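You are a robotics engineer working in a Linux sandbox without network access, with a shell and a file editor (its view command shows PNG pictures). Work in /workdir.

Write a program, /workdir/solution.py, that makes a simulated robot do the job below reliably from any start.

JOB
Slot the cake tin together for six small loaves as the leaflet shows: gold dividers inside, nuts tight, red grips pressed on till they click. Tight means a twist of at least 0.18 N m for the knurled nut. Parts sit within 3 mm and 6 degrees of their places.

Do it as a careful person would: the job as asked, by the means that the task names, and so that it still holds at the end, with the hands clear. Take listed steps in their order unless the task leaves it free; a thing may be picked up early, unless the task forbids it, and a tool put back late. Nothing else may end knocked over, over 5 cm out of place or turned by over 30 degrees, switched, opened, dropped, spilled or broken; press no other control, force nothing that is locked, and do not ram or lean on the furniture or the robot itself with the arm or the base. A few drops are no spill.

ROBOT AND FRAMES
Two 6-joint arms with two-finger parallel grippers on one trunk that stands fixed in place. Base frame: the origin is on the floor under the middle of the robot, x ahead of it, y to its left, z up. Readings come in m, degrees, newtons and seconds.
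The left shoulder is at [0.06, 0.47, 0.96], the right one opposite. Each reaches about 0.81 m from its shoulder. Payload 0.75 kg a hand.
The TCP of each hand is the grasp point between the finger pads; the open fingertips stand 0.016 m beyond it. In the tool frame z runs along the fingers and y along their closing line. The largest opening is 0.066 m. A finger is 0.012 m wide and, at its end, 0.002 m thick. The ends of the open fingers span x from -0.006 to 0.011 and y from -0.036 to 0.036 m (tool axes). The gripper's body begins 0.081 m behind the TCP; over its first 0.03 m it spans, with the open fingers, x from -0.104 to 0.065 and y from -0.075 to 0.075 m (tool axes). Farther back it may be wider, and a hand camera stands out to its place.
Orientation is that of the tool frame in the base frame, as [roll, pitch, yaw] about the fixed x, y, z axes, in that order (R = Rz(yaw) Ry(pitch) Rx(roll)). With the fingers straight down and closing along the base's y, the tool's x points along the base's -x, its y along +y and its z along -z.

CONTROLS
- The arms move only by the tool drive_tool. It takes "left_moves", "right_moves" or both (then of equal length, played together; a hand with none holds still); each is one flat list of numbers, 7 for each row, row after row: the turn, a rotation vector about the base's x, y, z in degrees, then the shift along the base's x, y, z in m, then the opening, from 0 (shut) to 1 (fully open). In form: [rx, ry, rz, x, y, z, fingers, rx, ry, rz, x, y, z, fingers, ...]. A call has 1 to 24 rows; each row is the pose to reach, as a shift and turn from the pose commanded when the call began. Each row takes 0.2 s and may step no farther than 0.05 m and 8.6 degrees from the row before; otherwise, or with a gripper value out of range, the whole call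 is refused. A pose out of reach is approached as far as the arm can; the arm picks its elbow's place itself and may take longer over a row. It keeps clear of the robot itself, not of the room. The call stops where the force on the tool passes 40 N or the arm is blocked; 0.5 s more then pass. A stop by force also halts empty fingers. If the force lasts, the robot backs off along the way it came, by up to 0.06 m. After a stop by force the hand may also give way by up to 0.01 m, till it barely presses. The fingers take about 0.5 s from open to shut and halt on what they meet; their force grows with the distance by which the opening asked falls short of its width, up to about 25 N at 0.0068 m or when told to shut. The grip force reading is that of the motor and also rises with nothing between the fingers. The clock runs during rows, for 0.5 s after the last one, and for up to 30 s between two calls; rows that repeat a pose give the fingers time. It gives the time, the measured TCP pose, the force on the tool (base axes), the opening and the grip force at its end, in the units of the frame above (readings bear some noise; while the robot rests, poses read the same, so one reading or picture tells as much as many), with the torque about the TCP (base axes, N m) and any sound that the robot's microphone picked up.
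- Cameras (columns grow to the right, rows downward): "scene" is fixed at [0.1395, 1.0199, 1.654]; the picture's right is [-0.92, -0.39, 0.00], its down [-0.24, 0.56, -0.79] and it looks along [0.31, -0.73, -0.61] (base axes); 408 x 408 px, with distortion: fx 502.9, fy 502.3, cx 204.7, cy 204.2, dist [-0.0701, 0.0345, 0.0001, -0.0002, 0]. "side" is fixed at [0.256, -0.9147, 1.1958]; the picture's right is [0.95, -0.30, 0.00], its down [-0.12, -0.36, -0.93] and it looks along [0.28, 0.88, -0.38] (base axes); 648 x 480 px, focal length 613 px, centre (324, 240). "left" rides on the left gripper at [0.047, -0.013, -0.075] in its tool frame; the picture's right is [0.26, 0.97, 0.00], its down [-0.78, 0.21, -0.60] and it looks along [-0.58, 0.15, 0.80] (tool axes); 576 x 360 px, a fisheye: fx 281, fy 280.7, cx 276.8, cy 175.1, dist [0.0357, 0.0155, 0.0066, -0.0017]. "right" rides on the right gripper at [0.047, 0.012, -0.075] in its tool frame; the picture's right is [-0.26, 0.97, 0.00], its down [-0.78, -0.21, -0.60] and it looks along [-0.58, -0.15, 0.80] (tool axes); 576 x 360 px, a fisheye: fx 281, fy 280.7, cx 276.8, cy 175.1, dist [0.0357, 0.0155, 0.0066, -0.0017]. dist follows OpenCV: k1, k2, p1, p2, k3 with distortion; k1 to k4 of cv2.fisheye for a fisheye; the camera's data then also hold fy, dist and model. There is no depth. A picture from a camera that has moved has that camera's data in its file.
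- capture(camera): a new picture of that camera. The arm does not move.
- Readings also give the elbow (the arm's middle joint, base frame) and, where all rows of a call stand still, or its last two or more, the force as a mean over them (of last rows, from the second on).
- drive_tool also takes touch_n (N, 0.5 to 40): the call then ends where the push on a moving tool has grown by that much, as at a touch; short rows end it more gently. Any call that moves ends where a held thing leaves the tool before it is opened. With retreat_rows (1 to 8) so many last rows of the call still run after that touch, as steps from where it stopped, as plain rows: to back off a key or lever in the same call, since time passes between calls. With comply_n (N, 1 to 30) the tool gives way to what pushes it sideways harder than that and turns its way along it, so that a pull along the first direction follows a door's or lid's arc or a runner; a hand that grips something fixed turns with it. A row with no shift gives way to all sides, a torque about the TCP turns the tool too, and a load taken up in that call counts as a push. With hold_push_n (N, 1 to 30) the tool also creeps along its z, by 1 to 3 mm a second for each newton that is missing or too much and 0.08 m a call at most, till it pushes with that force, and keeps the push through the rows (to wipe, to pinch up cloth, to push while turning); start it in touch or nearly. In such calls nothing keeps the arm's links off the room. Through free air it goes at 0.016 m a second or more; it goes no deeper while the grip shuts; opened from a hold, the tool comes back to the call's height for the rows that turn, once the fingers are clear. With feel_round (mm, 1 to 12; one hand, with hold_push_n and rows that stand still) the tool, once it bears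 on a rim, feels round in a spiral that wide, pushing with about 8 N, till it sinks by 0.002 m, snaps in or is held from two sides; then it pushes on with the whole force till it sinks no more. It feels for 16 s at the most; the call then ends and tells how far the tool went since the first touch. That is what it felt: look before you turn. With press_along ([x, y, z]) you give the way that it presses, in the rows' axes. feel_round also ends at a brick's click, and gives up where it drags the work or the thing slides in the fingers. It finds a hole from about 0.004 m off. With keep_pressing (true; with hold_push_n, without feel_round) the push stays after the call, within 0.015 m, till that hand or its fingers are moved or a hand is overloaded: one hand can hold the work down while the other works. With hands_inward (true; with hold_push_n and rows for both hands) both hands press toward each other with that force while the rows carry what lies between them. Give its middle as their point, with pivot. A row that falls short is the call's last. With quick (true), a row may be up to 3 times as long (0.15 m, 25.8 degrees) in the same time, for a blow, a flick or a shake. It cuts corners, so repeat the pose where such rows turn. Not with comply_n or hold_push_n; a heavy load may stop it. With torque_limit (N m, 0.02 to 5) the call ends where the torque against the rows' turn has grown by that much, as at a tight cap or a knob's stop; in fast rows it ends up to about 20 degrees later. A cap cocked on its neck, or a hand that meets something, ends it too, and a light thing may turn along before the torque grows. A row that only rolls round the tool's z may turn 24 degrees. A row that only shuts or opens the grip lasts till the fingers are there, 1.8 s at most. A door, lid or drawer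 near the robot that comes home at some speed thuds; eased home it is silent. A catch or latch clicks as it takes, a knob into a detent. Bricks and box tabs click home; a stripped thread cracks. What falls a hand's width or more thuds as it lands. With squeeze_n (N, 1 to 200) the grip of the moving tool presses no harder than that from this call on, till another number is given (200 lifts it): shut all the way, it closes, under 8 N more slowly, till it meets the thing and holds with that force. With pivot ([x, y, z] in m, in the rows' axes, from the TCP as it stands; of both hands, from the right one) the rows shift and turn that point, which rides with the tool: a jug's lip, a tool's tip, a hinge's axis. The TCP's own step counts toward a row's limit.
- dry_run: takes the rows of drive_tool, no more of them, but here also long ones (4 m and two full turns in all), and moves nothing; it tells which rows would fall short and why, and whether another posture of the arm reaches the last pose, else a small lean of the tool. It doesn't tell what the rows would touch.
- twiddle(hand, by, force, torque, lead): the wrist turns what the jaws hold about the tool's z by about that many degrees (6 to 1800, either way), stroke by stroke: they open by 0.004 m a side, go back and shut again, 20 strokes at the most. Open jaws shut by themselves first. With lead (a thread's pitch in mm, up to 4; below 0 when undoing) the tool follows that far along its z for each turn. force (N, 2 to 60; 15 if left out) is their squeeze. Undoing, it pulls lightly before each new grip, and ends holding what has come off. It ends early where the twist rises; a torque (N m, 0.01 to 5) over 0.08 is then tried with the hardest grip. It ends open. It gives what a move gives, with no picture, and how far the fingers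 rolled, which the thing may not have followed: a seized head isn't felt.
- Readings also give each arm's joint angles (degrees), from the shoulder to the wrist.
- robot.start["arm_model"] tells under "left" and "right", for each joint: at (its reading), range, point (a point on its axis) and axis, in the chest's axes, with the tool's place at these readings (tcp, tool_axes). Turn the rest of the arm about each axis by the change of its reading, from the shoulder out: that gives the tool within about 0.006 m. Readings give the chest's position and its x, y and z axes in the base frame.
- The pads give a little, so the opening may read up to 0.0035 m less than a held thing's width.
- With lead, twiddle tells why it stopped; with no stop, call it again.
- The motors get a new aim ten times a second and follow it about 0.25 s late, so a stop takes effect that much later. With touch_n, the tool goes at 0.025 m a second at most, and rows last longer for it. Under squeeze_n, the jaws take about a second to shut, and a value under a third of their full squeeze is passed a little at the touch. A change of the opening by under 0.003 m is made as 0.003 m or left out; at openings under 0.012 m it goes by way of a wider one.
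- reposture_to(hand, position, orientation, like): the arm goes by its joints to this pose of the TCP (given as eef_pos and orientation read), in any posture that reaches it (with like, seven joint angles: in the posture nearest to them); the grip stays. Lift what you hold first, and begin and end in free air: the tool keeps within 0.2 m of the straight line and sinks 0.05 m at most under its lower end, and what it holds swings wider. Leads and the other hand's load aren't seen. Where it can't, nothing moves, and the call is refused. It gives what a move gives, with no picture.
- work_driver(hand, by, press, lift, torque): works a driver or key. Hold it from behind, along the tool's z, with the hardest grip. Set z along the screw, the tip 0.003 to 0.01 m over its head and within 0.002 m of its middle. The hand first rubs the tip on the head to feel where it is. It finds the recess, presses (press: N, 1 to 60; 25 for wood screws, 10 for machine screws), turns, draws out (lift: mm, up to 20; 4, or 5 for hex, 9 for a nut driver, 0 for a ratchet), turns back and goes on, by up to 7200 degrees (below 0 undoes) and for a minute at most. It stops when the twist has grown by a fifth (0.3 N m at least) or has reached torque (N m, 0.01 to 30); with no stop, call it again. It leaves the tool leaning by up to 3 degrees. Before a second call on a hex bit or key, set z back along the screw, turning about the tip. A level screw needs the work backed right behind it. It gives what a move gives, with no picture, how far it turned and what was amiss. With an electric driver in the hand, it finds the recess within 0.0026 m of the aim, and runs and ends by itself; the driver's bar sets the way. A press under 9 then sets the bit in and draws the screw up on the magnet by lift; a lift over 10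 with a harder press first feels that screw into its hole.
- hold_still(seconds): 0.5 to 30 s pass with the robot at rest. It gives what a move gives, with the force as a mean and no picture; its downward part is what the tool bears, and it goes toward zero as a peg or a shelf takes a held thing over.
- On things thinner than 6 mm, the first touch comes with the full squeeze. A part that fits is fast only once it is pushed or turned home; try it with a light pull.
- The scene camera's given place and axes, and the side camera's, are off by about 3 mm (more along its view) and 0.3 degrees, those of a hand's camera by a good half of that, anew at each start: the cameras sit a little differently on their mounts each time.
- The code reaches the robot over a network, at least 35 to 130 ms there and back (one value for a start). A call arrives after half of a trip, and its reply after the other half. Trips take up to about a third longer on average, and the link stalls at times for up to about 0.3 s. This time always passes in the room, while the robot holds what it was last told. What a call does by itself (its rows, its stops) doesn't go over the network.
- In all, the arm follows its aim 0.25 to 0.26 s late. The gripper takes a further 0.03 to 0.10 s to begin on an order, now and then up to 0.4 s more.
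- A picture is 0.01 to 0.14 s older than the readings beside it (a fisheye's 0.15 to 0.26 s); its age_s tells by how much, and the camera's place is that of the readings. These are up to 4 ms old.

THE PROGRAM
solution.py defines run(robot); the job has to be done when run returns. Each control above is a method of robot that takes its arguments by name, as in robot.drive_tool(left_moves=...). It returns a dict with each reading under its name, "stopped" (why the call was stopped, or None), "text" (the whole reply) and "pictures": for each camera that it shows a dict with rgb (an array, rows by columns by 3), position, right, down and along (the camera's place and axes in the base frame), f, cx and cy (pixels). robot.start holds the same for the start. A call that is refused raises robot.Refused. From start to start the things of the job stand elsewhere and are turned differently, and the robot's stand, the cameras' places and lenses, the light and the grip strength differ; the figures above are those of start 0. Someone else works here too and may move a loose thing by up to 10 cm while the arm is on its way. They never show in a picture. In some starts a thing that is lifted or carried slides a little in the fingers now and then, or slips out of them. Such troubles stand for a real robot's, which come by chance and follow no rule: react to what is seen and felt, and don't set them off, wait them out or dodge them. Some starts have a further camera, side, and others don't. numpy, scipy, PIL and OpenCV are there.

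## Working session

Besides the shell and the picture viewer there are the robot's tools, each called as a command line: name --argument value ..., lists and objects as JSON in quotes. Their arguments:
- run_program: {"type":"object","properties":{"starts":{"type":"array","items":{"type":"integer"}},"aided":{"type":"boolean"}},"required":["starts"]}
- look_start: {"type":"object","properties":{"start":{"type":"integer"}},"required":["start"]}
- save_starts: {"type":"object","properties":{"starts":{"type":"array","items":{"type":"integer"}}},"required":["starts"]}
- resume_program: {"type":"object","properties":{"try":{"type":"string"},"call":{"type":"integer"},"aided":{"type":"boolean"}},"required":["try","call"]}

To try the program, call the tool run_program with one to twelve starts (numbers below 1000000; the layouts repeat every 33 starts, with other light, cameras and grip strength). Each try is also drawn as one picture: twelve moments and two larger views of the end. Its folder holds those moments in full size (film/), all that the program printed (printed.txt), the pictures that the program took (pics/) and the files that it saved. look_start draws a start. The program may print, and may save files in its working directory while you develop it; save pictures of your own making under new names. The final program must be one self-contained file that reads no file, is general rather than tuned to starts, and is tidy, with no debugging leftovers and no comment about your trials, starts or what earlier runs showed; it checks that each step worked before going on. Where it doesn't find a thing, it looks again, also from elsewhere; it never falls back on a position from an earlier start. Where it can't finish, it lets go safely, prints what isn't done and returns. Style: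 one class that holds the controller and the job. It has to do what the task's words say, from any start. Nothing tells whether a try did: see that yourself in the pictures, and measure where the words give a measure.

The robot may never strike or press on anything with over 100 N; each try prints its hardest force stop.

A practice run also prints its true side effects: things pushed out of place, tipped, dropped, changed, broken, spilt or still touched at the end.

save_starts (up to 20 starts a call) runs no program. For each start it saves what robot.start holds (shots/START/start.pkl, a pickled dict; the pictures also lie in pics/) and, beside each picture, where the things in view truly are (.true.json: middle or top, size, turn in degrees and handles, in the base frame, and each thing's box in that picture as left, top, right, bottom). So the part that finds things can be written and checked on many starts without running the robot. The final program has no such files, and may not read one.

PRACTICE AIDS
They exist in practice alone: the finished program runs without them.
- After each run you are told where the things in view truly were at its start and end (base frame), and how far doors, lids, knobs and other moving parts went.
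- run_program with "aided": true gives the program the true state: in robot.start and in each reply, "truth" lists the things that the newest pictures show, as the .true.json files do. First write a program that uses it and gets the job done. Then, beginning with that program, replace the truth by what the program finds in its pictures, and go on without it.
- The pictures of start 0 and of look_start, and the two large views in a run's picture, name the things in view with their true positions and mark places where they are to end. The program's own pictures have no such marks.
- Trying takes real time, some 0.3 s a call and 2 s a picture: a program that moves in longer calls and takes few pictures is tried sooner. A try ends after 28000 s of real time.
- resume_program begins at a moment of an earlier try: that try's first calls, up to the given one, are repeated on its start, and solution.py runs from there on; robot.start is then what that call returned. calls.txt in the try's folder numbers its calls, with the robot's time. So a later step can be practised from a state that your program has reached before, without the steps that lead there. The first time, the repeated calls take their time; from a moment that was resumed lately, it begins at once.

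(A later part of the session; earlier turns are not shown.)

```bash
cd /workdir && cat p3_parts.py p3_q_loose.py p3_r_hand.py
```

```text
# --------------------------------------------------------------- the parts

TABLE = 0.74
PLATE_HALF, PLATE_THICK, WALL_FOOT = 0.12, 2.5 * MM, 3.8 * MM
STUD_AT, STUD_TOP, STUD_RADIUS = (0.099, 0.099), 0.084, 3 * MM
PEG_AT, PEG_HIGH = 0.108, 18 * MM
WALL_HALF, WALL_HIGH = 0.114, 0.07
LONG_ROWS, CROSS_ROWS = (-0.09, 0.0, 0.09), (-0.09, -0.03, 0.03, 0.09)
SLOT_HALF, SLOT_DEEP, SLOT_MOUTH = 1.5 * MM, 0.035, 3 * MM
BOARD_THICK = 8 * MM
NUT_SEAT = 0.0813
SWEEP = 0.177  # room that the plate needs to turn


def wall_shape(slots, upward):
    """A wall along x, standing on its origin."""
    half, gap = MM * Y, SLOT_HALF + SLOT_MOUTH
    cut, whole, out = (WALL_HIGH, 0, Z) if upward else (0, WALL_HIGH, -Z)
    root = cut - out[2] * SLOT_DEEP
    lines = [line((-WALL_HALF + MM, 0, whole), (WALL_HALF - MM, 0, whole), half, -out, 0.5 if upward else 1)]
    lines += [line((end * WALL_HALF, 0, MM), (end * WALL_HALF, 0, WALL_HIGH - MM), half, end * X) for end in (-1, 1)]
    for slot in slots:
        lines.append(line((slot, 0, root + out[2] * MM), (slot, 0, cut - out[2] * 4 * MM), half, strip=SLOT_HALF * X))
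    boxes = [((-WALL_HALF, -MM, min(root, whole)), (WALL_HALF, MM, max(root, whole)))]
    ends = [-WALL_HALF - SLOT_HALF, *slots, WALL_HALF + SLOT_HALF]
    for a, b in zip(ends, ends[1:]):
        lines.append(line((a + gap, 0, cut), (b - gap, 0, cut), half, out, 1 if upward else 0.5))
        boxes.append(((a + SLOT_HALF, -MM, min(root, cut)), (b - SLOT_HALF, MM, max(root, cut))))
    return make_shape(lines, boxes)


def wall_seat(row, crossing):
    """The place of a wall on the plate."""
    return flat(row, 0, WALL_FOOT, 90 * DEG) if crossing else flat(0, row, WALL_FOOT)


def plate_shape():
    """The floor plate, on the table under its origin; the side walls run along x."""
    slab = (-PLATE_HALF, -PLATE_HALF, 0), (PLATE_HALF, PLATE_HALF, PLATE_THICK)
    lines, boxes = sheet_rim(*slab, 2, warmth=1), [slab]
    for x in (-PEG_AT, PEG_AT):
        for y in LONG_ROWS:
            for side in (-3.5 * MM, 3.5 * MM):
                peg = (x - 4 * MM, y + side - 2 * MM, PLATE_THICK), (x + 4 * MM, y + side + 2 * MM, PEG_HIGH)
                boxes.append(peg)
    rods = [(i * STUD_AT[0], j * STUD_AT[1], 4 * MM, STUD_TOP - MM, STUD_RADIUS, 1.0) for i in (-1, 1) for j in (-1, 1)]
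    return make_shape(lines, boxes, rods)


def stand_shape(half, rows, clip_at):
    """A stand, on the table under its origin, with clips for walls that run along x."""
    board = (-half[0], -half[1], 0), (half[0], half[1], BOARD_THICK)
    lines, boxes = sheet_rim(*board, 2, trust=0.7), [board]
    for y in rows:
        for x in (-clip_at, clip_at):
            boxes.append(((x - 8 * MM, y - 5 * MM, BOARD_THICK), (x + 8 * MM, y + 5 * MM, 0.028)))
    return make_shape(lines, boxes)


LONG_WALL, CROSS_WALL = wall_shape(CROSS_ROWS, True), wall_shape(LONG_ROWS, False)
PLATE = plate_shape()
SMALL_ROWS, LARGE_ROWS = (0.02, 0.075, 0.13), (-0.09, -0.03, 0.03, 0.09)
SMALL_STAND, LARGE_STAND = stand_shape((0.135, 0.16), SMALL_ROWS, 0.06), stand_shape((0.16, 0.135), LARGE_ROWS, 0.05)


def off_board(frame, shape, place):
    """How far a place lies outside the outline of a stand's board or the plate, and the way out in its axes."""
    local = apply(inverse(frame), place)[:2]
    beyond = np.abs(local) - shape.boxes[0, 1, :2]
    return length(beyond) if beyond.min() > 0 else beyond.max(), np.sign(local) * (beyond == beyond.max())


def seen_colours(views, points, solids):
    """The logarithms of the colours that each view shows at some points; not a number where it can't see them."""
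    colours = []
    for view in views:
        camera = world(view.node)
        pixels = project(view.shot, apply(inverse(camera), points))
        seen = (in_picture(view.shot, pixels) & (pick_up(view.free, pixels[None])[0] > 0.99)
                & ~hidden(camera[:3, 3], points, solids + view.solids))
        colours.append(np.where(seen[:, None], np.log(pick_up(view.smooth, pixels[None])[0] + 10), np.nan))
    return np.array(colours)


def peg_darkness(views, frame, solids):
    """How much darker than the plate beside them the two middle pairs of pegs look, if the plate lies so."""
    found = []
    for x in (-PEG_AT, PEG_AT):
        pegs = [(x, y * MM, z * MM) for y in (-3.5, 3.5) for z in (4, 8, 12)]
        beside = [(x - np.sign(x) * 4 * MM, y * MM, PLATE_THICK) for y in (-45, -35, -25, 25, 35, 45)]
        for light in seen_colours(views, apply(frame, pegs + beside), solids).mean(2):
            if not np.isnan(light).any():
                found.append(np.median(light[6:]) - np.sort(light[:6])[:2].mean())
    return found


def goldness(views, walls, solids):
    """For each wall, how much yellower than the others it looks."""
    face = np.array([(x * MM, 0, z * MM) for x in (-102, -75, -45, -15, 15, 45, 75, 102) for z in (45, 53, 61)])
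    total = np.zeros(len(walls))
    for view in views:
        sights = np.array([unit(apply(inverse(world(wall)), world(view.node)[:3, 3]))[1] for wall in walls])
        points = np.vstack([apply(world(wall), face + np.sign(side) * MM * Y) for wall, side in zip(walls, sights)])
        colours = seen_colours([view], points, solids)[0]
        yellow = np.ma.masked_invalid(colours[:, 0] - colours[:, 2]).reshape(len(walls), -1)
        plain = (yellow.count(1) > 5) & (np.abs(sights) > 0.15)
        if plain.sum() > 1:
            yellow = np.ma.median(yellow[plain], 1)
            total[plain] += yellow - yellow.mean()
    return total


# ---------------------------------------------------------- nuts and grips

NUT_RADIUS, NUT_HALF, NUT_HOLE = 13.4 * MM, 7.5 * MM, 2.9 * MM
GRIP_HALF, GRIP_ROOT = MM * np.array([22, 8, 11.5]), 2.7 * MM
NUT_START, NUT_HOLD, NUT_OPENING, PITCH = 0.0875, 0.013, 0.038, 1 * MM
STROKE, LIGHT_SQUEEZE, RUN_TWIST, TIGHT_TWIST = 163 * DEG, 10, 0.14, 0.28
SEARCH_LOW, SEARCH_HIGH = (0.2, -0.3), (0.75, 0.72)


def nut_shape():
    """A nut around its middle, with the face that shows towards z."""
    rim, hole = ring(NUT_HALF * Z, NUT_RADIUS, 0, 28), ring(NUT_HALF * Z, NUT_HOLE, 0, 10, trust=0.7)
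    rim[:, 13] = 1
    core = np.array([0.7 * NUT_RADIUS, 0.7 * NUT_RADIUS, NUT_HALF])
    shape = make_shape([rim, hole], [(-core, core)])
    shape.points = np.vstack([rim[:, :3], rim[::2, :3] * (1, 1, -1)])
    return shape


def grip_shape():
    """A grip around its middle, along x, with its slot open towards -z."""
    x, y, z = GRIP_HALF
    lines = box_edges(-GRIP_HALF + 0.2 * MM, GRIP_HALF - 0.2 * MM, spacing=2.5 * MM)
    boxes = [((-x, -y, GRIP_ROOT), (x, y, z))]
    for side in (-1, 1):
        lines.append(line((-x, side * y, GRIP_ROOT), (x, side * y, GRIP_ROOT), np.zeros(3), trust=1.5,
                          strip=0.6 * MM * Z, spacing=2.5 * MM))
        lines.append(line((-x, side * 2.7 * MM, -z), (x, side * 2.7 * MM, -z), np.zeros(3), spacing=2.5 * MM))
        boxes.append(np.sort([(-x, side * MM, -z), (x, side * y, GRIP_ROOT)], 0))
    return make_shape(lines, boxes)


NUT, GRIP = nut_shape(), grip_shape()


def grip_seat(row):
    """The place of a grip on the plate."""
    return pose((0, row, WALL_FOOT + WALL_HIGH - GRIP_ROOT))


def spot_nuts(view, solids, low=SEARCH_LOW, high=SEARCH_HIGH):
    """Places where a view shows a dark hole in a grey disc, the likeliest first."""
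    grid = table_grid(low, high, TABLE + 0.019, MM)
    pixels, seen = grid_pixels(view, grid, solids)
    logs = np.log(pick_up(view.smooth, pixels, 255) + 10)
    light, cool = cv2.GaussianBlur(logs.mean(2), (0, 0), 0.8), logs[..., 2] - logs[..., 0]
    around = np.zeros((17, 17), np.uint8)
    around[tuple(np.round(circle(7.5, 24) + 8).astype(int).T)] = 1
    hole = np.where(seen, cv2.erode(light, around) - light, 0)
    spots = np.argwhere((hole > 0.04) & (hole == cv2.dilate(hole, np.ones((11, 11), np.uint8))))
    if not len(spots):
        return []
    inner, outer = (pick_up(cool, spots[:, None, ::-1] + circle(radius)) for radius in (8, 20))
    merit = np.sqrt(hole[tuple(spots.T)]) * (np.percentile(inner, 20, 1) - np.percentile(outer, 60, 1))
    return [pose(grid[tuple(spots[i])]) for i in np.argsort(-merit)[:8] if merit[i] > 0.004]


def redness(view):
    """How surely each pixel shows red plastic, from 0 to 1."""
    if view.red is None:
        logs = np.log(view.smooth + 8)
        red = logs[..., 0] - 2 * logs[..., 1] + logs[..., 2]
        view.red = np.clip((red - np.median(red) - 0.17) / 0.16, 0, 1) * (logs[..., 0] - logs[..., 1] > 0.3)
    return view.red


def spot_grips(view, solids, low=SEARCH_LOW, high=SEARCH_HIGH):
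    """Level poses of the red patches in a view that are as large as a grip, along their length."""
    grid = table_grid(low, high, TABLE + 0.017, 2 * MM)
    pixels, seen = grid_pixels(view, grid, solids)
    count, labels = cv2.connectedComponents(((pick_up(redness(view), pixels) > 0.5) & seen).astype(np.uint8))
    found = []
    for label in np.flatnonzero(np.bincount(labels.ravel())[1:] * 4 > 300) + 1:
        points = grid[labels == label].astype(np.float32)
        middle, size, angle = cv2.minAreaRect(points[:, :2] / MM)
        if max(size) < 110:
            found.append(flat(*np.multiply(middle, MM), points[0, 2], (angle + 90 * (size[1] > size[0])) * DEG))
    return found


def red_overlap(view, grip):
    """The pixels around a grip's outline that the picture's red agrees with, and those that it doesn't."""
    pixels = project(view.shot, apply(inverse(world(view.node)) @ grip, box_corners(-GRIP_HALF, GRIP_HALF)))
    if not in_picture(view.shot, pixels, -40).all():
        return 0.0, 0.0
    drawn = np.zeros(view.free.shape, np.uint8)
    cv2.fillConvexPoly(drawn, cv2.convexHull(np.round(pixels * 16).astype(np.int32)), 255, cv2.LINE_AA, 4)
    near = (cv2.dilate(drawn, np.ones((15, 15), np.uint8)) > 0) * view.free * (view.smooth[..., 0] > 0.4 * view.level)
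    drawn, red = drawn / 255, redness(view)
    return np.sum(near * np.minimum(drawn, red)), np.sum(near * np.abs(drawn - red))


def dark_marks(view, grip):
    """How well the dark lines on a grip's faces agree with its groove and slot, from -1 to 1."""
    to_camera = inverse(world(view.node)) @ grip

    def darkness(middle, across, width):
        offsets = np.add.outer(np.linspace(-1, 1, 5) * MM, np.array([-1, 0, 1]) * width).ravel()
        points = middle + offsets[:, None, None] * across + np.linspace(-16, 16, 9)[:, None] * MM * X
        pixels = project(view.shot, apply(to_camera, points))
        seen = (pick_up(view.free, pixels) > 0.99).all(0)
        if seen.sum() < 3:
            return 0.0
        light = np.log(pick_up(view.smooth, pixels).sum(2) + 20)[:, seen].mean(1).reshape(-1, 3)
        return np.clip(np.max(light[:, ::2].min(1) - light[:, 1]) / (25 * width), 0, 1)

    agreement = 0.0
    for normal in (Y, -Y, Z, -Z):
        face = normal * GRIP_HALF
        facing = np.clip(2 * unit(inverse(to_camera)[:3, 3] - face) @ normal - 0.6, 0, 1)
        if normal[1]:
            agreement += facing * (darkness(face + GRIP_ROOT * Z, Z, 2.5 * MM) - darkness(face - GRIP_ROOT * Z, Z, 2.5 * MM))
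        else:
            agreement += facing * (0.5 - darkness(face, Y, 5 * MM)) * normal[2]
    return agreement


def slide_to(frame, eye, height):
    """The pose, slid along the line of sight to a height."""
    return pose(eye + (frame[:3, 3] - eye) * (height - eye[2]) / (frame[2, 3] - eye[2]), frame)


def fit_nut(views, spot, floors, edge, others):
    """The pose of a nut whose hole shows at a spot: flat on one of the floors, or leaning on an edge."""
    eye, results = world(views[-1].node)[:3, 3], []
    rests = [(floor, 0) for floor in floors] + [(TABLE, lean * DEG) for lean in (22, 38) if edge is not None]
    for floor, lean in rests:
        face = pose(spot[:3, 3], turn((edge or 0) * Z) @ turn(lean * Y))
        face = slide_to(face, eye, floor + NUT_RADIUS * np.sin(lean) + 2 * NUT_HALF * np.cos(lean))
        node = make_node(face @ pose(-NUT_HALF * Z), None, NUT)
        doubt = spread((3, 3, 0.8), (2, 5, 0) if lean else (0.4, 0.4, 0))
        merit = fit(views, [node], [node], doubt, others, draws=400, rounds=3).total
        results.append(Record(frame=node.local, merit=merit, flat=not lean))
    return max(results, key=lambda result: result.merit + 0.05 * result.flat)


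def fit_grip(views, spot, floors, edge, others):
    """The pose of a grip near a level spot, whichever way up it lies."""
    eye, results = world(views[-1].node)[:3, 3], []
    for quarter in range(4):
        node = make_node(shifted(spot, -4 * MM * Z))
        grip = make_node(pose(axes=turn(quarter * 90 * DEG * X)), node, GRIP)
        loose = fit(views, [grip], [node], spread((3, 3, 4), (10, 6, 6)), others, draws=1200, rounds=3)
        level, low = flat(*node.local[:3, 3], yaw_of(node.local)), apply(world(grip), GRIP.points)[:, 2].min()
        frame = slide_to(world(grip), eye, level[2, 3] + TABLE - low) if low < TABLE + 9 * MM else world(grip)
        result = Record(frame=frame, merit=loose.total - 0.01 * loose.strain ** 2, flat=False)
        for height in np.add(floors, GRIP_HALF[2 - quarter % 2]):
            if abs(height - level[2, 3]) < 9 * MM and not result.flat:
                node.local = slide_to(level, eye, height)
                lying = fit(views, [grip], [node], spread((2, 2, 0.6), (0.4, 0.4, 3)), others, draws=300)
                if lying.total > (0.6 if edge is None else 0.85) * loose.total:
                    result = Record(frame=world(grip), merit=lying.total, flat=True)
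        agree, differ = np.sum([red_overlap(view, result.frame) for view in views], 0)
        result.merit += 2 * (agree / (agree + differ + 1) - 0.8)
        result.merit += 0.3 * np.mean([dark_marks(view, result.frame) for view in views])
        results.append(result)
    return max(results, key=lambda result: result.merit)


def roll_cost(part, frame):
    """How badly it serves to let go of a nut or grip in this pose: nuts are wanted flat, grips on their slots."""
    tilt = angle_between(frame[:3, 2], Z) / DEG
    if part.name == "nut":
        return np.interp(tilt, (0, 42, 50), (0, 2, 20))
    return np.interp(tilt, (0, 18, 30, 45, 90, 125, 145), (0, 1.5, 12, 12, 8, 10, 20))

# ---------------------------------------------------------------- the hand

OPEN, TIP, PAD_X = 0.066, 0.016, 3 * MM
# One finger, in tool axes with y counted outwards from its pad: three edges that show, and three convex lumps.
FINGER_EDGES = MM * np.array([[(8, 0.3, 16), (-2.3, 0.3, 16)], [(-2.3, 0.3, 16), (-26.9, 7.2, -52)],
                              [(8.1, 0.7, 16), (18.8, 22.1, -35)]])
FINGER_LUMPS = [MM * np.array([(x, y, z) for x, z, *across in lump for y in across]) for lump in (
    [(8, 16, 0, 1), (-2.3, 16, 0, 1), (-27, -52, 7, 22), (19, -35, 5, 22), (-27, -62, 7, 25)],
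    [(19, -36, 5, 25), (25, -43, 6, 25), (27, -50, 6, 25), (25, -58, 7, 25), (-25, -62, 7, 25)],
    [(19, -56, 7, 26), (19, -90, 9, 26), (-20, -56, 7, 26), (-20, -90, 9, 26)])]


BODY_LUMPS = [box_corners(*box) * MM for box in (((-104, -75, -125), (65, 75, -81)), ((30, -35, -110), (68, 35, -68)),
                                                 ((-50, -50, -230), (50, 50, -110)))]
FINGER_FACES, BODY_FACES = ([np.unique(ConvexHull(lump).equations.round(6), axis=0) for lump in lumps]
                            for lumps in (FINGER_LUMPS, BODY_LUMPS))


def hand_points(tool, gap):
    """The corners of a hand."""
    fingers = np.vstack(FINGER_LUMPS) + gap / 2 * Y
    return apply(tool, np.vstack([fingers, fingers * (1, -1, 1), *BODY_LUMPS]))


HAND_BALLS = MM * np.array([(0, 50, -98, 36), (0, -50, -98, 36), (-70, 0, -115, 52), (40, 0, -98, 46), (0, 0, -130, 55),
                            (0, 0, -195, 50), (0, 35, -50, 34), (0, -35, -50, 34), (0, 0, -5, 42)])


def hands_gap(a, b):
    """The room between two hands, for tool poses or arrays of them."""
    a, b = (np.einsum("...ij,kj->...ki", tool[..., :3, :3], HAND_BALLS[:, :3]) + tool[..., None, :3, 3]
            for tool in (np.asarray(a), np.asarray(b)))
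    return np.min(length(a[..., None, :] - b[..., None, :, :]) - np.add.outer(*[HAND_BALLS[:, 3]] * 2), (-2, -1))


def room(tool, gap, points, floor):
    """The least distance of a hand's fingers, and of its body, from these points and from the floor."""
    local = apply(inverse(tool), points)
    local = local[length(local + 0.08 * Z) < 0.2]
    folded = np.c_[local[:, 0], np.abs(local[:, 1]) - gap / 2, local[:, 2]]
    heights = hand_points(tool, gap)[:, 2] - floor
    count = 8 * len(BODY_LUMPS)
    return [min(low.min(), *((spots @ faces[:, :3].T + faces[:, 3]).max(1).min(initial=1) for faces in lumps))
            for spots, lumps, low in ((folded, FINGER_FACES, heights[:-count] + 0.01), (local, BODY_FACES, heights[-count:]))]


def pinch(point, axes, depth):
    """The tool pose with these axes whose pads are centred on a point and reach so far below it."""
    corners = np.array([(8 * MM, 0, TIP), (-2.3 * MM, 0, TIP)]) @ axes.T
    back = (-depth - (corners[:, 2].min() - corners[:, 2].mean())) / axes[2, 2]
    return pose(point + axes[:, 2] * back - corners.mean(0), axes)


def finger_shape(gap):
    return make_shape([line(*(edge + gap / 2 * Y) * (1, side, 1), np.zeros(3), spacing=2 * MM)
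                       for edge in FINGER_EDGES for side in (-1, 1)])


def finger_mask(shot, mount, gap):
    """The pixels of a hand camera that show the hand's own fingers or lie outside the lens."""
    rows, columns = shot["rgb"].shape[:2]
    grid = np.stack(np.meshgrid(np.arange(1, columns, 3), np.arange(1, rows, 3)), -1)
    sight = rays(shot, grid)
    covered = sight[:, 2] < np.cos(1.08)
    sight = sight @ mount[:3, :3].T
    for lump in FINGER_LUMPS:
        for side in (-1, 1):
            faces = ConvexHull((lump + gap / 2 * Y) * (1, side, 1) - mount[:3, 3]).equations
            closing = sight @ faces[:, :3].T
            times = -faces[:, 3] / np.where(np.abs(closing) < 1e-9, 1e-9, closing)
            enter = np.where(closing < 0, times, 0).max(1)
            covered |= enter < np.where(closing >= 0, times, 1).min(1)
    mask = cv2.resize(covered.reshape(grid.shape[:2]).astype(np.uint8), (columns, rows), interpolation=cv2.INTER_NEAREST)
    return cv2.dilate(mask, cv2.getStructuringElement(cv2.MORPH_ELLIPSE, (11, 11)))


def find_mount(shot, gap, given):
    """The camera's true place on the hand, from a picture of its own open fingers."""
    node = make_node(given)
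    fingers = make_node(np.eye(4), shape=finger_shape(gap))
    result = fit([make_view(shot, node)], [fingers], [node], spread((1.6, 1.6, 3), 0.15), draws=1000)
    return node.local if result.total > 0.3 else given
```

```bash
cd /workdir && cat p3_s_arm.py p4_a_core.py
```

```text
# ---------------------------------------------------------------- the arms

def arm_geometry(start, side):
    """Link lengths and joint ranges of an arm. Joints are counted as on the right arm, in radians."""
    model = start["arm_model"][side]
    shoulder, elbow, wrist = (np.array(model["point"][i]) for i in (1, 3, 5))
    signs = np.array([-1, 1, 1, -1, 1, -1]) if side == "left" else np.ones(6)
    used = [0, 1, 3, 4, 5, 6]
    upper = elbow - shoulder
    at = np.array(model["at"])[used] * DEG
    outward = turn(signs[0] * at[0] * Z) @ X
    return Record(side=side, errors=np.zeros(30), shoulder=shoulder + start["chest position"], upper=length(upper), fore=length(wrist - elbow),
                  span=length(model["tcp"] - wrist), crook=np.arctan2(upper @ outward, upper[2]) - at[1],
                  limits=np.sort(np.array(model["range"])[used] * DEG * signs[:, None], 1))


def forward(arm, joints):
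    """The tool's pose at these joint angles, with the elbow and the wrist."""
    waist = turn(joints[0] * Z)
    elbow = arm.shoulder + arm.upper * waist @ turn((joints[1] + arm.crook) * Y) @ Z
    forearm = waist @ turn((joints[1] + joints[2]) * Y)
    wrist = elbow + arm.fore * forearm @ Z
    axes = forearm @ turn(joints[3] * Z) @ turn(joints[4] * Y) @ turn(joints[5] * Z)
    return pose(wrist + arm.span * axes @ Z, axes), elbow, wrist


def stretch(arm, tool):
    """The distance from the shoulder to the wrist, as a share of the straight arm."""
    return length(tool[:3, 3] - arm.span * tool[:3, 2] - arm.shoulder) / (arm.upper + arm.fore)


def backward(arm, tool):
    """The joint angles of a tool pose, with the elbow up and the wrist bent down."""
    wrist = tool[:3, 3] - arm.span * tool[:3, 2] - arm.shoulder
    bend = np.arccos(np.clip((wrist @ wrist - arm.upper ** 2 - arm.fore ** 2) / (2 * arm.upper * arm.fore), -1, 1))
    waist = np.arctan2(wrist[1], wrist[0])
    lift = (np.arctan2(np.hypot(*wrist[:2]), wrist[2]) - arm.crook
            - np.arctan2(arm.fore * np.sin(bend), arm.upper + arm.fore * np.cos(bend)))
    rest = (turn(waist * Z) @ turn((lift + bend + arm.crook) * Y)).T @ tool[:3, :3]
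    return np.array([waist, lift, bend + arm.crook, np.arctan2(rest[1, 2], rest[0, 2]),
                     np.arccos(np.clip(rest[2, 2], -1, 1)), np.arctan2(rest[2, 1], -rest[2, 0])])


def jacobian(arm, joints):
    """How the tool shifts and turns, in base axes, with each joint."""
    tool, elbow, wrist = forward(arm, joints)
    pitch = turn(joints[0] * Z) @ Y
    forearm = unit(wrist - elbow)
    axes = np.array([Z, pitch, pitch, forearm, turn(joints[3] * forearm) @ pitch, tool[:3, 2]])
    points = np.array([arm.shoulder, arm.shoulder, elbow, wrist, wrist, wrist])
    return np.vstack([np.cross(axes, tool[:3, 3] - points).T, axes.T])



def gravity_torques(arm, joints):
    """A rough figure for what the arm's own weight asks of each joint."""
    tool, elbow, wrist = forward(arm, joints)
    columns = jacobian(arm, joints)
    torques = np.zeros(6)
    for mass, centre, carried_by in ((0.8, (arm.shoulder + 2 * elbow) / 3, 2), (0.75, (elbow + wrist) / 2, 3),
                                     (0.8, apply(tool, (-0.015, 0, -0.12)), 6)):
        weight = -9.81 * mass * Z
        torques[:carried_by] += (np.r_[weight, np.cross(centre - tool[:3, 3], weight)] @ columns)[:carried_by]
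    return torques


def lag_model(arm, joints):
    """How far each joint sags, and half the play within which its friction holds it."""
    torques = gravity_torques(arm, joints)
    return (DEG * np.array([0, 0.12, 0.2, 0.5, 0.3, 0]) * torques,
            DEG * (np.array([0.14, 0.05, 0.35, 0.15, 0.23, 0.1]) + np.array([0, 0.105, 0, 0, 0, 0]) * np.abs(torques)))


DRIFT = spread(0.6, 0.15)
# How far an arm may be off: joint zeros, joints' flex under load, shoulder's place, tool's place, and the rest.
ARM_DOUBT = np.r_[DEG * np.array([1.5, 0.6, 0.8, 3, 2, 2]), DEG * np.array([0, 0.2, 0.2, 0.2, 0.2, 0]),
                  spread(3.5, (0.3, 0.3, 0)), spread(0.8, 0.3), DRIFT]


def true_pose(arm, joints, errors):
    """Where the tool really is at these readings."""
    zeros, flex, base, tool, drift = errors.reshape(5, 6)
    frame = forward(arm, joints + zeros + flex * gravity_torques(arm, joints))[0]
    return pose(arm.shoulder) @ nudge(base) @ pose(-arm.shoulder) @ frame @ nudge(tool + drift)


def joints_for(arm, goal):
    """The readings at which the tool really is at the goal."""
    zeros, flex, base, tool, drift = arm.errors.reshape(5, 6)
    frame = pose(arm.shoulder) @ inverse(nudge(base)) @ pose(-arm.shoulder) @ goal @ inverse(nudge(tool + drift))
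    joints = backward(arm, frame) - zeros
    return joints - flex * gravity_torques(arm, joints)


EASY_REACH, FULL_REACH = 0.93, 0.972


def effort(arm, tool):
    """How awkward a pose is for an arm: 0 when easy, 1 at the limit of what it does precisely."""
    tool = shifted(tool, -arm.errors[12:15])
    joints = backward(arm, tool)
    return max(0, (stretch(arm, tool) - EASY_REACH) / (FULL_REACH - EASY_REACH), (35 - joints[4] / DEG) / 20,
               *(1.4 - np.minimum(joints - arm.limits[:, 0], arm.limits[:, 1] - joints) / (20 * DEG)))


def within_reach(arm, tool):
    """The pose, drawn in towards the shoulder as far as needed."""
    wrist = tool[:3, 3] - arm.span * tool[:3, 2] - arm.shoulder - arm.errors[12:15]
    most = np.sqrt(max((FULL_REACH * (arm.upper + arm.fore)) ** 2 - wrist[2] ** 2, 0.01))
    return shifted(tool, wrist * (1, 1, 0) * min(0, most / length(wrist[:2]) - 1))


def bearing(arm, point):
    """The heading from an arm's shoulder to a point."""
    return np.arctan2(point[1] - arm.shoulder[1], point[0] - arm.shoulder[0])


def between(a, b, share):
    """The pose part of the way from one pose to another."""
    return pose(a[:3, 3] + share * (b[:3, 3] - a[:3, 3]), turn(share * turn_of(b @ inverse(a))) @ a[:3, :3])


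def apart(a, b):
    """Distance and angle between two poses."""
    return length(a[:3, 3] - b[:3, 3]), length(turn_of(inverse(a) @ b))


HAND_BOXES = MM * np.array([[(-22, -75, -115), (22, 75, -81)], [(-104, -35, -150), (0, 35, -81)],
                            [(0, -30, -125), (65, 30, -81)], [(-35, -35, -215), (35, 35, -100)]])


def arm_solids(arm, joints, gap, tool=None):
    """Boxes that stand for an arm, with their poses."""
    read, elbow, wrist = forward(arm, joints)
    fingers = [np.sort(np.array([(-x, gap / 2, low), (x * 0.8, gap / 2 + thick, high)]) * (1, side, 1), 0)
               for x, thick, low, high in MM * np.array([(9, 7, 0, 16), (17, 14, -20, 0), (27, 25, -81, -20)])
               for side in (-1, 1)]
    solids = [(read if tool is None else tool, np.vstack([HAND_BOXES, fingers]))]
    pitch = turn(joints[0] * Z) @ Y
    for a, b, half in ((arm.shoulder - 0.13 * Z, arm.shoulder, 0.07), (arm.shoulder, elbow, 0.05), (elbow, wrist, 0.04)):
        axes = np.column_stack([np.cross(pitch, unit(b - a)), pitch, unit(b - a)])
        solids.append((pose(a, axes), np.array([[(-half, -half, -0.03), (half, half, length(b - a) + 0.03)]])))
    return solids


# ----------------------------------------------------------------- the job

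CLEAR_HEIGHT, CARRY_HEIGHT = 0.89, 0.935
WALL_OPENING = 0.022
PAD = np.array([PAD_X, 0, 11 * MM])


def planar(shift_mm, turn_deg):
    return spread((shift_mm, shift_mm, 0), (0, 0, turn_deg))


class TinFitter:
    """Keeps track of the arms and the parts by sight, and puts the tin together."""

    def __init__(self, robot):
        self.robot = robot
        self.nodes, self.doubt = [], np.zeros((0, 0))
        self.left, self.right = self.arms = [self.make_arm(side) for side in ("left", "right")]
        self.cameras = [self.enrol(make_node(camera_pose(shot), name=name), spread((3, 3, 5), 0.3))
                        for name, shot in robot.start["pictures"].items() if name not in ("left", "right")]
        self.plate = self.enrol(make_node(np.eye(4), None, PLATE, "floor plate"), planar(0, 0))
        self.small = self.make_stand("small stand", SMALL_STAND, LONG_WALL, SMALL_ROWS)
        self.large = self.make_stand("large stand", LARGE_STAND, CROSS_WALL, LARGE_ROWS)
        self.bodies, self.loose, self.backdrop = [], [], np.zeros((0, 3))
        self.corners = [Record(place=np.array([i * STUD_AT[0], j * STUD_AT[1], 0]), nut=None, tight=False)
                        for i, j in ((1, 1), (-1, 1), (-1, -1), (1, -1))]

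    def make_arm(self, side):
        start = self.robot.start
        arm = arm_geometry(start, side)
        arm.read = pose(start[side + "_eef_pos"], rpy_axes(start[side + "_orientation"]))
        arm.joints, arm.gap = backward(arm, arm.read), start[side + "_finger_gap"]
        arm.aim, arm.slack, arm.bias = arm.joints - lag_model(arm, arm.joints)[0], np.zeros(6), np.zeros(6)
        arm.opening, arm.held = OPEN, None
        arm.hand = self.enrol(make_node(arm.read), ARM_DOUBT)
        arm.pad = self.enrol(make_node(pose(PAD), arm.hand), spread(0, 0))
        shot = start["pictures"][side]
        arm.given = inverse(arm.read) @ camera_pose(shot)
        arm.mount = find_mount(shot, arm.gap, arm.given)
        return arm

    def make_stand(self, name, shape, wall_shape, rows):
        stand = self.enrol(make_node(np.eye(4), None, shape, name), planar(0, 0))
        stand.walls = [self.enrol(make_node(flat(0, y, BOARD_THICK), stand, wall_shape, "wall"),
                                  spread((1, 0.3, 0.2), (0.5, 0, 0.1))) for y in rows]
        return stand

    def other(self, arm):
        return self.right if arm is self.left else self.left

    # ---- what is believed, and how surely

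    def enrol(self, node, deviations):
        """Gives a node its rows in the joint covariance of all that is estimated."""
        node.rows, node.link = len(self.doubt) + np.arange(len(deviations)), np.eye(6)
        self.doubt = block_diag(self.doubt, np.diag(deviations ** 2))
        self.nodes.append(node)
        return node

    def loosen(self, node, deviations, anew=False):
        if anew:
            self.doubt[node.rows] = self.doubt[:, node.rows] = 0
        self.doubt[node.rows, node.rows] += deviations ** 2

    def weigh(self, views, bodies, draws=2500):
        """Fits the belief to some views, without changing it yet."""
        involved = bodies + [view.node for view in views]
        nodes = [node for node in self.nodes if any(hangs_on(other, node) for other in involved)]
        links = np.zeros((len(nodes), 6, len(self.doubt)))
        for link, node in zip(links, nodes):
            link[:, node.rows] = node.link
        links = np.vstack(links)
        sizes, ways = np.linalg.eigh(links @ self.doubt @ links.T)
        sizes, ways = np.sqrt(sizes[sizes > 1e-10]), ways[:, sizes > 1e-10]
        before = [node.local for node in nodes]
        result = fit(views, bodies, nodes, ways * sizes, without(self.bodies + self.loose, *bodies), draws)
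        for node, local in zip(nodes, before):
            node.local = local
        result.gain, result.bodies, result.views = self.doubt @ links.T @ (ways / sizes), bodies, views
        return result

    def believe(self, result):
        change = result.gain @ result.state
        self.doubt -= result.gain @ (np.eye(len(result.state)) - np.linalg.inv(result.information)) @ result.gain.T
        for node in without(self.nodes, self.left.hand, self.right.hand):
            node.local = node.local @ nudge(change[node.rows])
        for arm in self.arms:
            arm.errors = arm.errors + change[arm.hand.rows]
            arm.hand.local = true_pose(arm, arm.joints, arm.errors)

    @staticmethod
    def evidence(result, node):
        """How many edge points of a node's bodies a fit could see, and which share of them it found."""
        own = np.array([hangs_on(body, node) for body in result.bodies], bool)
        count = result.count[own].sum()
        return count, result.count[own] @ result.share[own] / (count + 1e-6)

    def place_hand(self, arm, read):
        """Takes a new reading. What the last look told beyond the arm's fixed errors fades on the way."""
        distance, angle = apart(read, arm.read)
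        kept, rows = np.exp(-distance / 0.15 - angle / 0.7), arm.hand.rows[-6:]
        self.doubt[rows] *= kept
        self.doubt[:, rows] *= kept
        self.doubt[rows, rows] += (1 - kept ** 2) * DRIFT ** 2
        arm.errors[-6:] *= kept
        arm.read, arm.joints = read, backward(arm, read)
        arm.hand.local = true_pose(arm, arm.joints, arm.errors)

    def obstacles(self, *unwanted):
        """Points on all that is known to stand on the table."""
        bodies = without(self.bodies + self.loose, *unwanted, *(arm.held for arm in self.arms))
        return np.vstack([apply(world(body), body.shape.points) for body in bodies] + [self.backdrop])

    # ---- looking

    def arm_boxes(self, *arms):
        return [solid for arm in arms for solid in arm_solids(arm, arm.joints, arm.gap, arm.hand.local)]

    def hand_view(self, arm):
        shot = self.robot.capture(camera=arm.side)["pictures"][arm.side]
        self.place_hand(arm, camera_pose(shot) @ inverse(arm.given))
        back = inverse(arm.hand.local)
        arm.hand.link = np.column_stack([step_of(back @ true_pose(arm, arm.joints, arm.errors + change)) / 1e-5
                                         for change in 1e-5 * np.eye(len(arm.errors))])
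        return make_view(shot, make_node(arm.mount, arm.hand), finger_mask(shot, arm.mount, arm.gap),
                         self.arm_boxes(self.other(arm)))

    def views(self, *arms, fixed=False):
        """New pictures from these hands, and from the fixed cameras if asked."""
        time.sleep(0.25)
        views = [self.hand_view(arm) for arm in arms]
        for camera in self.cameras if fixed else []:
            shot = self.robot.capture(camera=camera.name)["pictures"][camera.name]
            views.append(make_view(shot, camera, None, self.arm_boxes(*self.arms)))
        return views

    def look(self, *arms):
        """Takes pictures and corrects the belief by all that shows where it is expected."""
        views = self.views(*arms)
        for node in (self.plate, self.small, self.large):
            self.loosen(node, planar(0.4, 0.1))
        first = result = self.weigh(views, self.bodies)
        kept = [body for body, count, share in zip(self.bodies, result.count, result.share) if count < 8 or share > 0.25]
        if kept and len(kept) < len(self.bodies):
            result = self.weigh(views, kept)
        if kept and result.total > 0.4 and result.count.sum() > 15:
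            self.believe(result)
        return first

    # ---- moving

    def note(self, reply):
        for arm in self.arms:
            self.place_hand(arm, pose(reply[arm.side + "_eef_pos"], rpy_axes(reply[arm.side + "_orientation"])))
            arm.gap = reply[arm.side + "_finger_gap"]
        return reply

    def send(self, aims, contact=False, **options):
        """Sends rows that take the arms' commanded joints through the aims, given for each side."""
        arms = [arm for arm in self.arms if arm.side in aims]
        for arm in arms:
            start, rows = forward(arm, arm.aim)[0], []
            for aim in aims[arm.side]:
                tool = forward(arm, aim)[0]
                rows += [*turn_of(tool @ inverse(start)) / DEG, *(tool[:3, 3] - start[:3, 3]), arm.opening / OPEN]
                arm.slack = np.clip(arm.slack + (aim - arm.aim) / lag_model(arm, aim)[1], -1, 1)
                arm.aim = aim
            options[arm.side + "_moves"] = [float(value) for value in rows]
        reply = self.note(self.robot.drive_tool(**options))
        for arm in arms:
            if reply["stopped"]:
                arm.aim = self.aim_for(arm, arm.joints, arm.slack)
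            elif not contact:
                self.learn_lag(arm)
        return reply

    @staticmethod
    def aim_for(arm, joints, slack):
        """The command at which an arm comes to rest at these joint angles, having come from the side of its slack."""
        sag, play = lag_model(arm, joints)
        return joints - sag + slack * play + arm.bias

    def learn_lag(self, arm):
        miss = self.aim_for(arm, arm.joints, arm.slack) - arm.aim
        arm.bias = arm.bias - miss * np.where(np.abs(miss) > 0.5 * DEG, 0.85, 0.6)

    def drive(self, paths, contact=False, **options):
        """Takes arms along paths of joint readings, leading them by their sag and play."""
        arms = [arm for arm in self.arms if arm.side in paths]
        count = max(len(path) for path in paths.values())
        aims, rows = {}, {arm.side: [] for arm in arms}
        for arm in arms:
            path, slack, aims[arm.side] = np.array([arm.joints, *paths[arm.side]]), arm.slack, [arm.aim]
            path = np.array([np.interp(np.linspace(0, len(path) - 1, count + 1), np.arange(len(path)), joint)
                             for joint in path.T]).T
            for last, joints in zip(path, path[1:]):
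                slack = np.clip(slack + (joints - last) / (0.15 * DEG), -1, 1)
                aims[arm.side].append(self.aim_for(arm, joints, slack))
        for k in range(count):
            steps = [apart(*(forward(arm, aim)[0] for aim in aims[arm.side][k:k + 2])) for arm in arms]
            parts = int(np.max(np.divide(steps, (0.046, 8 * DEG)))) + 1
            for side, path in aims.items():
                rows[side] += list(np.linspace(path[k], path[k + 1], parts + 1)[1:])
        for first in range(0, len(rows[arms[0].side]), 24):
            reply = self.send({side: path[first:first + 24] for side, path in rows.items()}, contact, **options)
            if reply["stopped"]:
                if not contact or "left the tool" in reply["stopped"]:
                    raise RuntimeError(f"a move was stopped: {reply['stopped']}")
                break
        return reply

    @staticmethod
    def route(arm, poses, step=0.038):
        """Joint readings along straight lines through the poses."""
        path = []
        for start, goal in zip([arm.hand.local, *poses], poses):
            count = int(np.max(np.divide(apart(start, goal), (step, step * 180 * DEG)))) + 1
            path += [joints_for(arm, between(start, goal, (k + 1) / count)) for k in range(count)]
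        return path

    @staticmethod
    def air_route(arm, goal, height=CLEAR_HEIGHT):
        """Joint readings of a way that rises to a clear height, swings over by the joints and comes down."""
        start, goal = arm.hand.local, within_reach(arm, goal)
        distance, angle = apart(start, pose((*goal[:2, 3], start[2, 3]), goal))
        if distance < 0.015 and angle < 10 * DEG:
            return TinFitter.route(arm, [goal])
        up, over = (within_reach(arm, shifted(end, max(0, height - end[2, 3]) * Z)) for end in (start, goal))
        first, last = joints_for(arm, up), joints_for(arm, over)
        count = int(max(distance / 0.03, np.abs(last - first).max() / (6 * DEG))) + 1
        poses = [up] if up[2, 3] > start[2, 3] else []
        for share in np.linspace(0, 1, count + 1)[1:]:
            tool = true_pose(arm, first + share * (last - first), arm.errors)
            poses.append(within_reach(arm, shifted(tool, (up[2, 3] + share * (over - up)[2, 3] - tool[2, 3]) * Z)))
        return TinFitter.route(arm, poses + [goal] if over[2, 3] > goal[2, 3] else poses, 0.042)

    def fly(self, goals, height=CLEAR_HEIGHT):
        """Takes hands through the air to their goals, given as (arm, pose). Empty ones make way first where needed."""
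        paths = {arm.side: self.air_route(arm, goal, height) for arm, goal in goals}
        tools = []
        for arm in self.arms:
            path = [arm.joints, *paths.get(arm.side, [])]
            tools.append([true_pose(arm, path[round(k)], arm.errors) for k in np.linspace(0, len(path) - 1, 16)])
        if hands_gap(*tools)[1:].min() < min(0.015, hands_gap(*tools)[0]):
            self.park(*(arm for arm in self.arms if arm.held is None and (len(goals) > 1 or arm.side not in paths)))
            paths = {arm.side: self.air_route(arm, goal, height) for arm, goal in goals}
        self.drive(paths)

    def go(self, goals, tolerance=None, step=0.038, rounds=6):
        """Moves hands straight to their goals, given as (arm, pose), and corrects them till within the tolerance."""
        for _ in range(rounds if tolerance else 1):
            self.drive({arm.side: self.route(arm, [goal], step) for arm, goal in goals})
            goals = [(arm, goal) for arm, goal in goals if tolerance and
                     np.any(np.array(apart(arm.hand.local, goal)) > (tolerance, 7 * tolerance))]
            if not goals:
                break

    def rise(self, height, *arms, step=0.038):
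        self.go([(arm, within_reach(arm, shifted(arm.hand.local, height * Z))) for arm in arms], step=step)

    def lower(self, arm, goal, stage=12 * MM):
        """Lowers a hand in short stages, so that what it meets gets a light push only. Returns the height left."""
        while True:
            above = arm.hand.local[2, 3] - goal[2, 3]
            drop = min(stage, above + 1.5 * MM)
            self.drive({arm.side: self.route(arm, [shifted(goal, (above - drop) * Z)], 5 * MM)}, contact=True)
            left = arm.hand.local[2, 3] - goal[2, 3]
            if left < MM or above - left < 0.3 * drop:
                return left
            if above - left > drop - 3 * MM:
                self.learn_lag(arm)

    def fingers(self, opening, *arms, squeeze=200):
        for arm, own in zip(arms, np.broadcast_to(opening, len(arms))):
            arm.opening = own
        return self.send({arm.side: [arm.aim] * 2 for arm in arms}, True, squeeze_n=squeeze)

    def close_on(self, goals, width, squeeze=200):
        """Brings open hands down to their goals and shuts them. True if each has met a thing of that width."""
        arms = [arm for arm, _ in goals]
        self.go([(arm, within_reach(arm, shifted(goal, 0.024 * Z))) for arm, goal in goals], 1.5 * MM)
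        if any(self.lower(arm, goal) > 3.5 * MM for arm, goal in goals):
            return False
        self.go(goals, 1.2 * MM, rounds=2)
        self.fingers(0, *arms, squeeze=squeeze)
        return all(max(0.4 * size, size - 4.5 * MM) < arm.gap < size + 2.5 * MM
                   for arm, size in zip(arms, np.broadcast_to(width, len(arms))))

    def let_go(self, opening, *arms, height=0.045):
        """Opens hands where they are and lifts them clear."""
        self.fingers(opening, *arms)
        for arm in arms:
            arm.held = None
        self.rise(height, *arms, step=0.02)

    def hold(self, arm, part, frame):
        """Notes that a hand holds a part, which has this pose in the tool's frame."""
        arm.held, arm.pad.local = part, pose(PAD)
        part.parent, part.local = arm.pad, inverse(arm.pad.local) @ frame
        self.loosen(arm.pad, spread((1, 0.25, 1), (0.3, 1, 0.3)), anew=True)

    def park_pose(self, arm):
        return pose(arm.shoulder + (0.24, 0, 0.08), hand_axes(0))

    def park(self, *arms):
        paths = {arm.side: self.air_route(arm, self.park_pose(arm), 0.95) for arm in arms
                 if apart(arm.hand.local, self.park_pose(arm))[0] > 0.03}
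        if paths:
            self.drive(paths)

    def viewpoint(self, arm, target, distance, heading=None, steep=70, avoid=None):
        """An easy pose from which a hand's camera sees the target, clear of the other hand's poses in `avoid`."""
        heading = bearing(arm, target) if heading is None else heading
        choices = []
        for swing, down, farther in product(range(-45, 46, 15), range(30, 76, 10), (1, 1.25, 1.5)):
            axes = hand_axes(heading + swing * DEG, (70 - down) * DEG)
            eye = target - distance * farther * hand_axes(heading + swing * DEG, (90 - down) * DEG)[:, 2]
            tool = pose(eye - axes @ arm.mount[:3, 3], axes)
            if tool[2, 3] > CLEAR_HEIGHT:
                choices.append((max(effort(arm, tool), 0.6) ** 2 + abs(swing) / 60 + abs(down - steep) / 40 + farther, tool))
        points = self.obstacles()
        for _, tool in sorted(choices, key=lambda choice: choice[0]):
            tool = within_reach(arm, tool)
            if min(room(tool, OPEN, points, TABLE)) > 0.03 and (avoid is None or hands_gap(tool, avoid).min() > 0.025):
                return tool
        raise RuntimeError("no place to look from")
```

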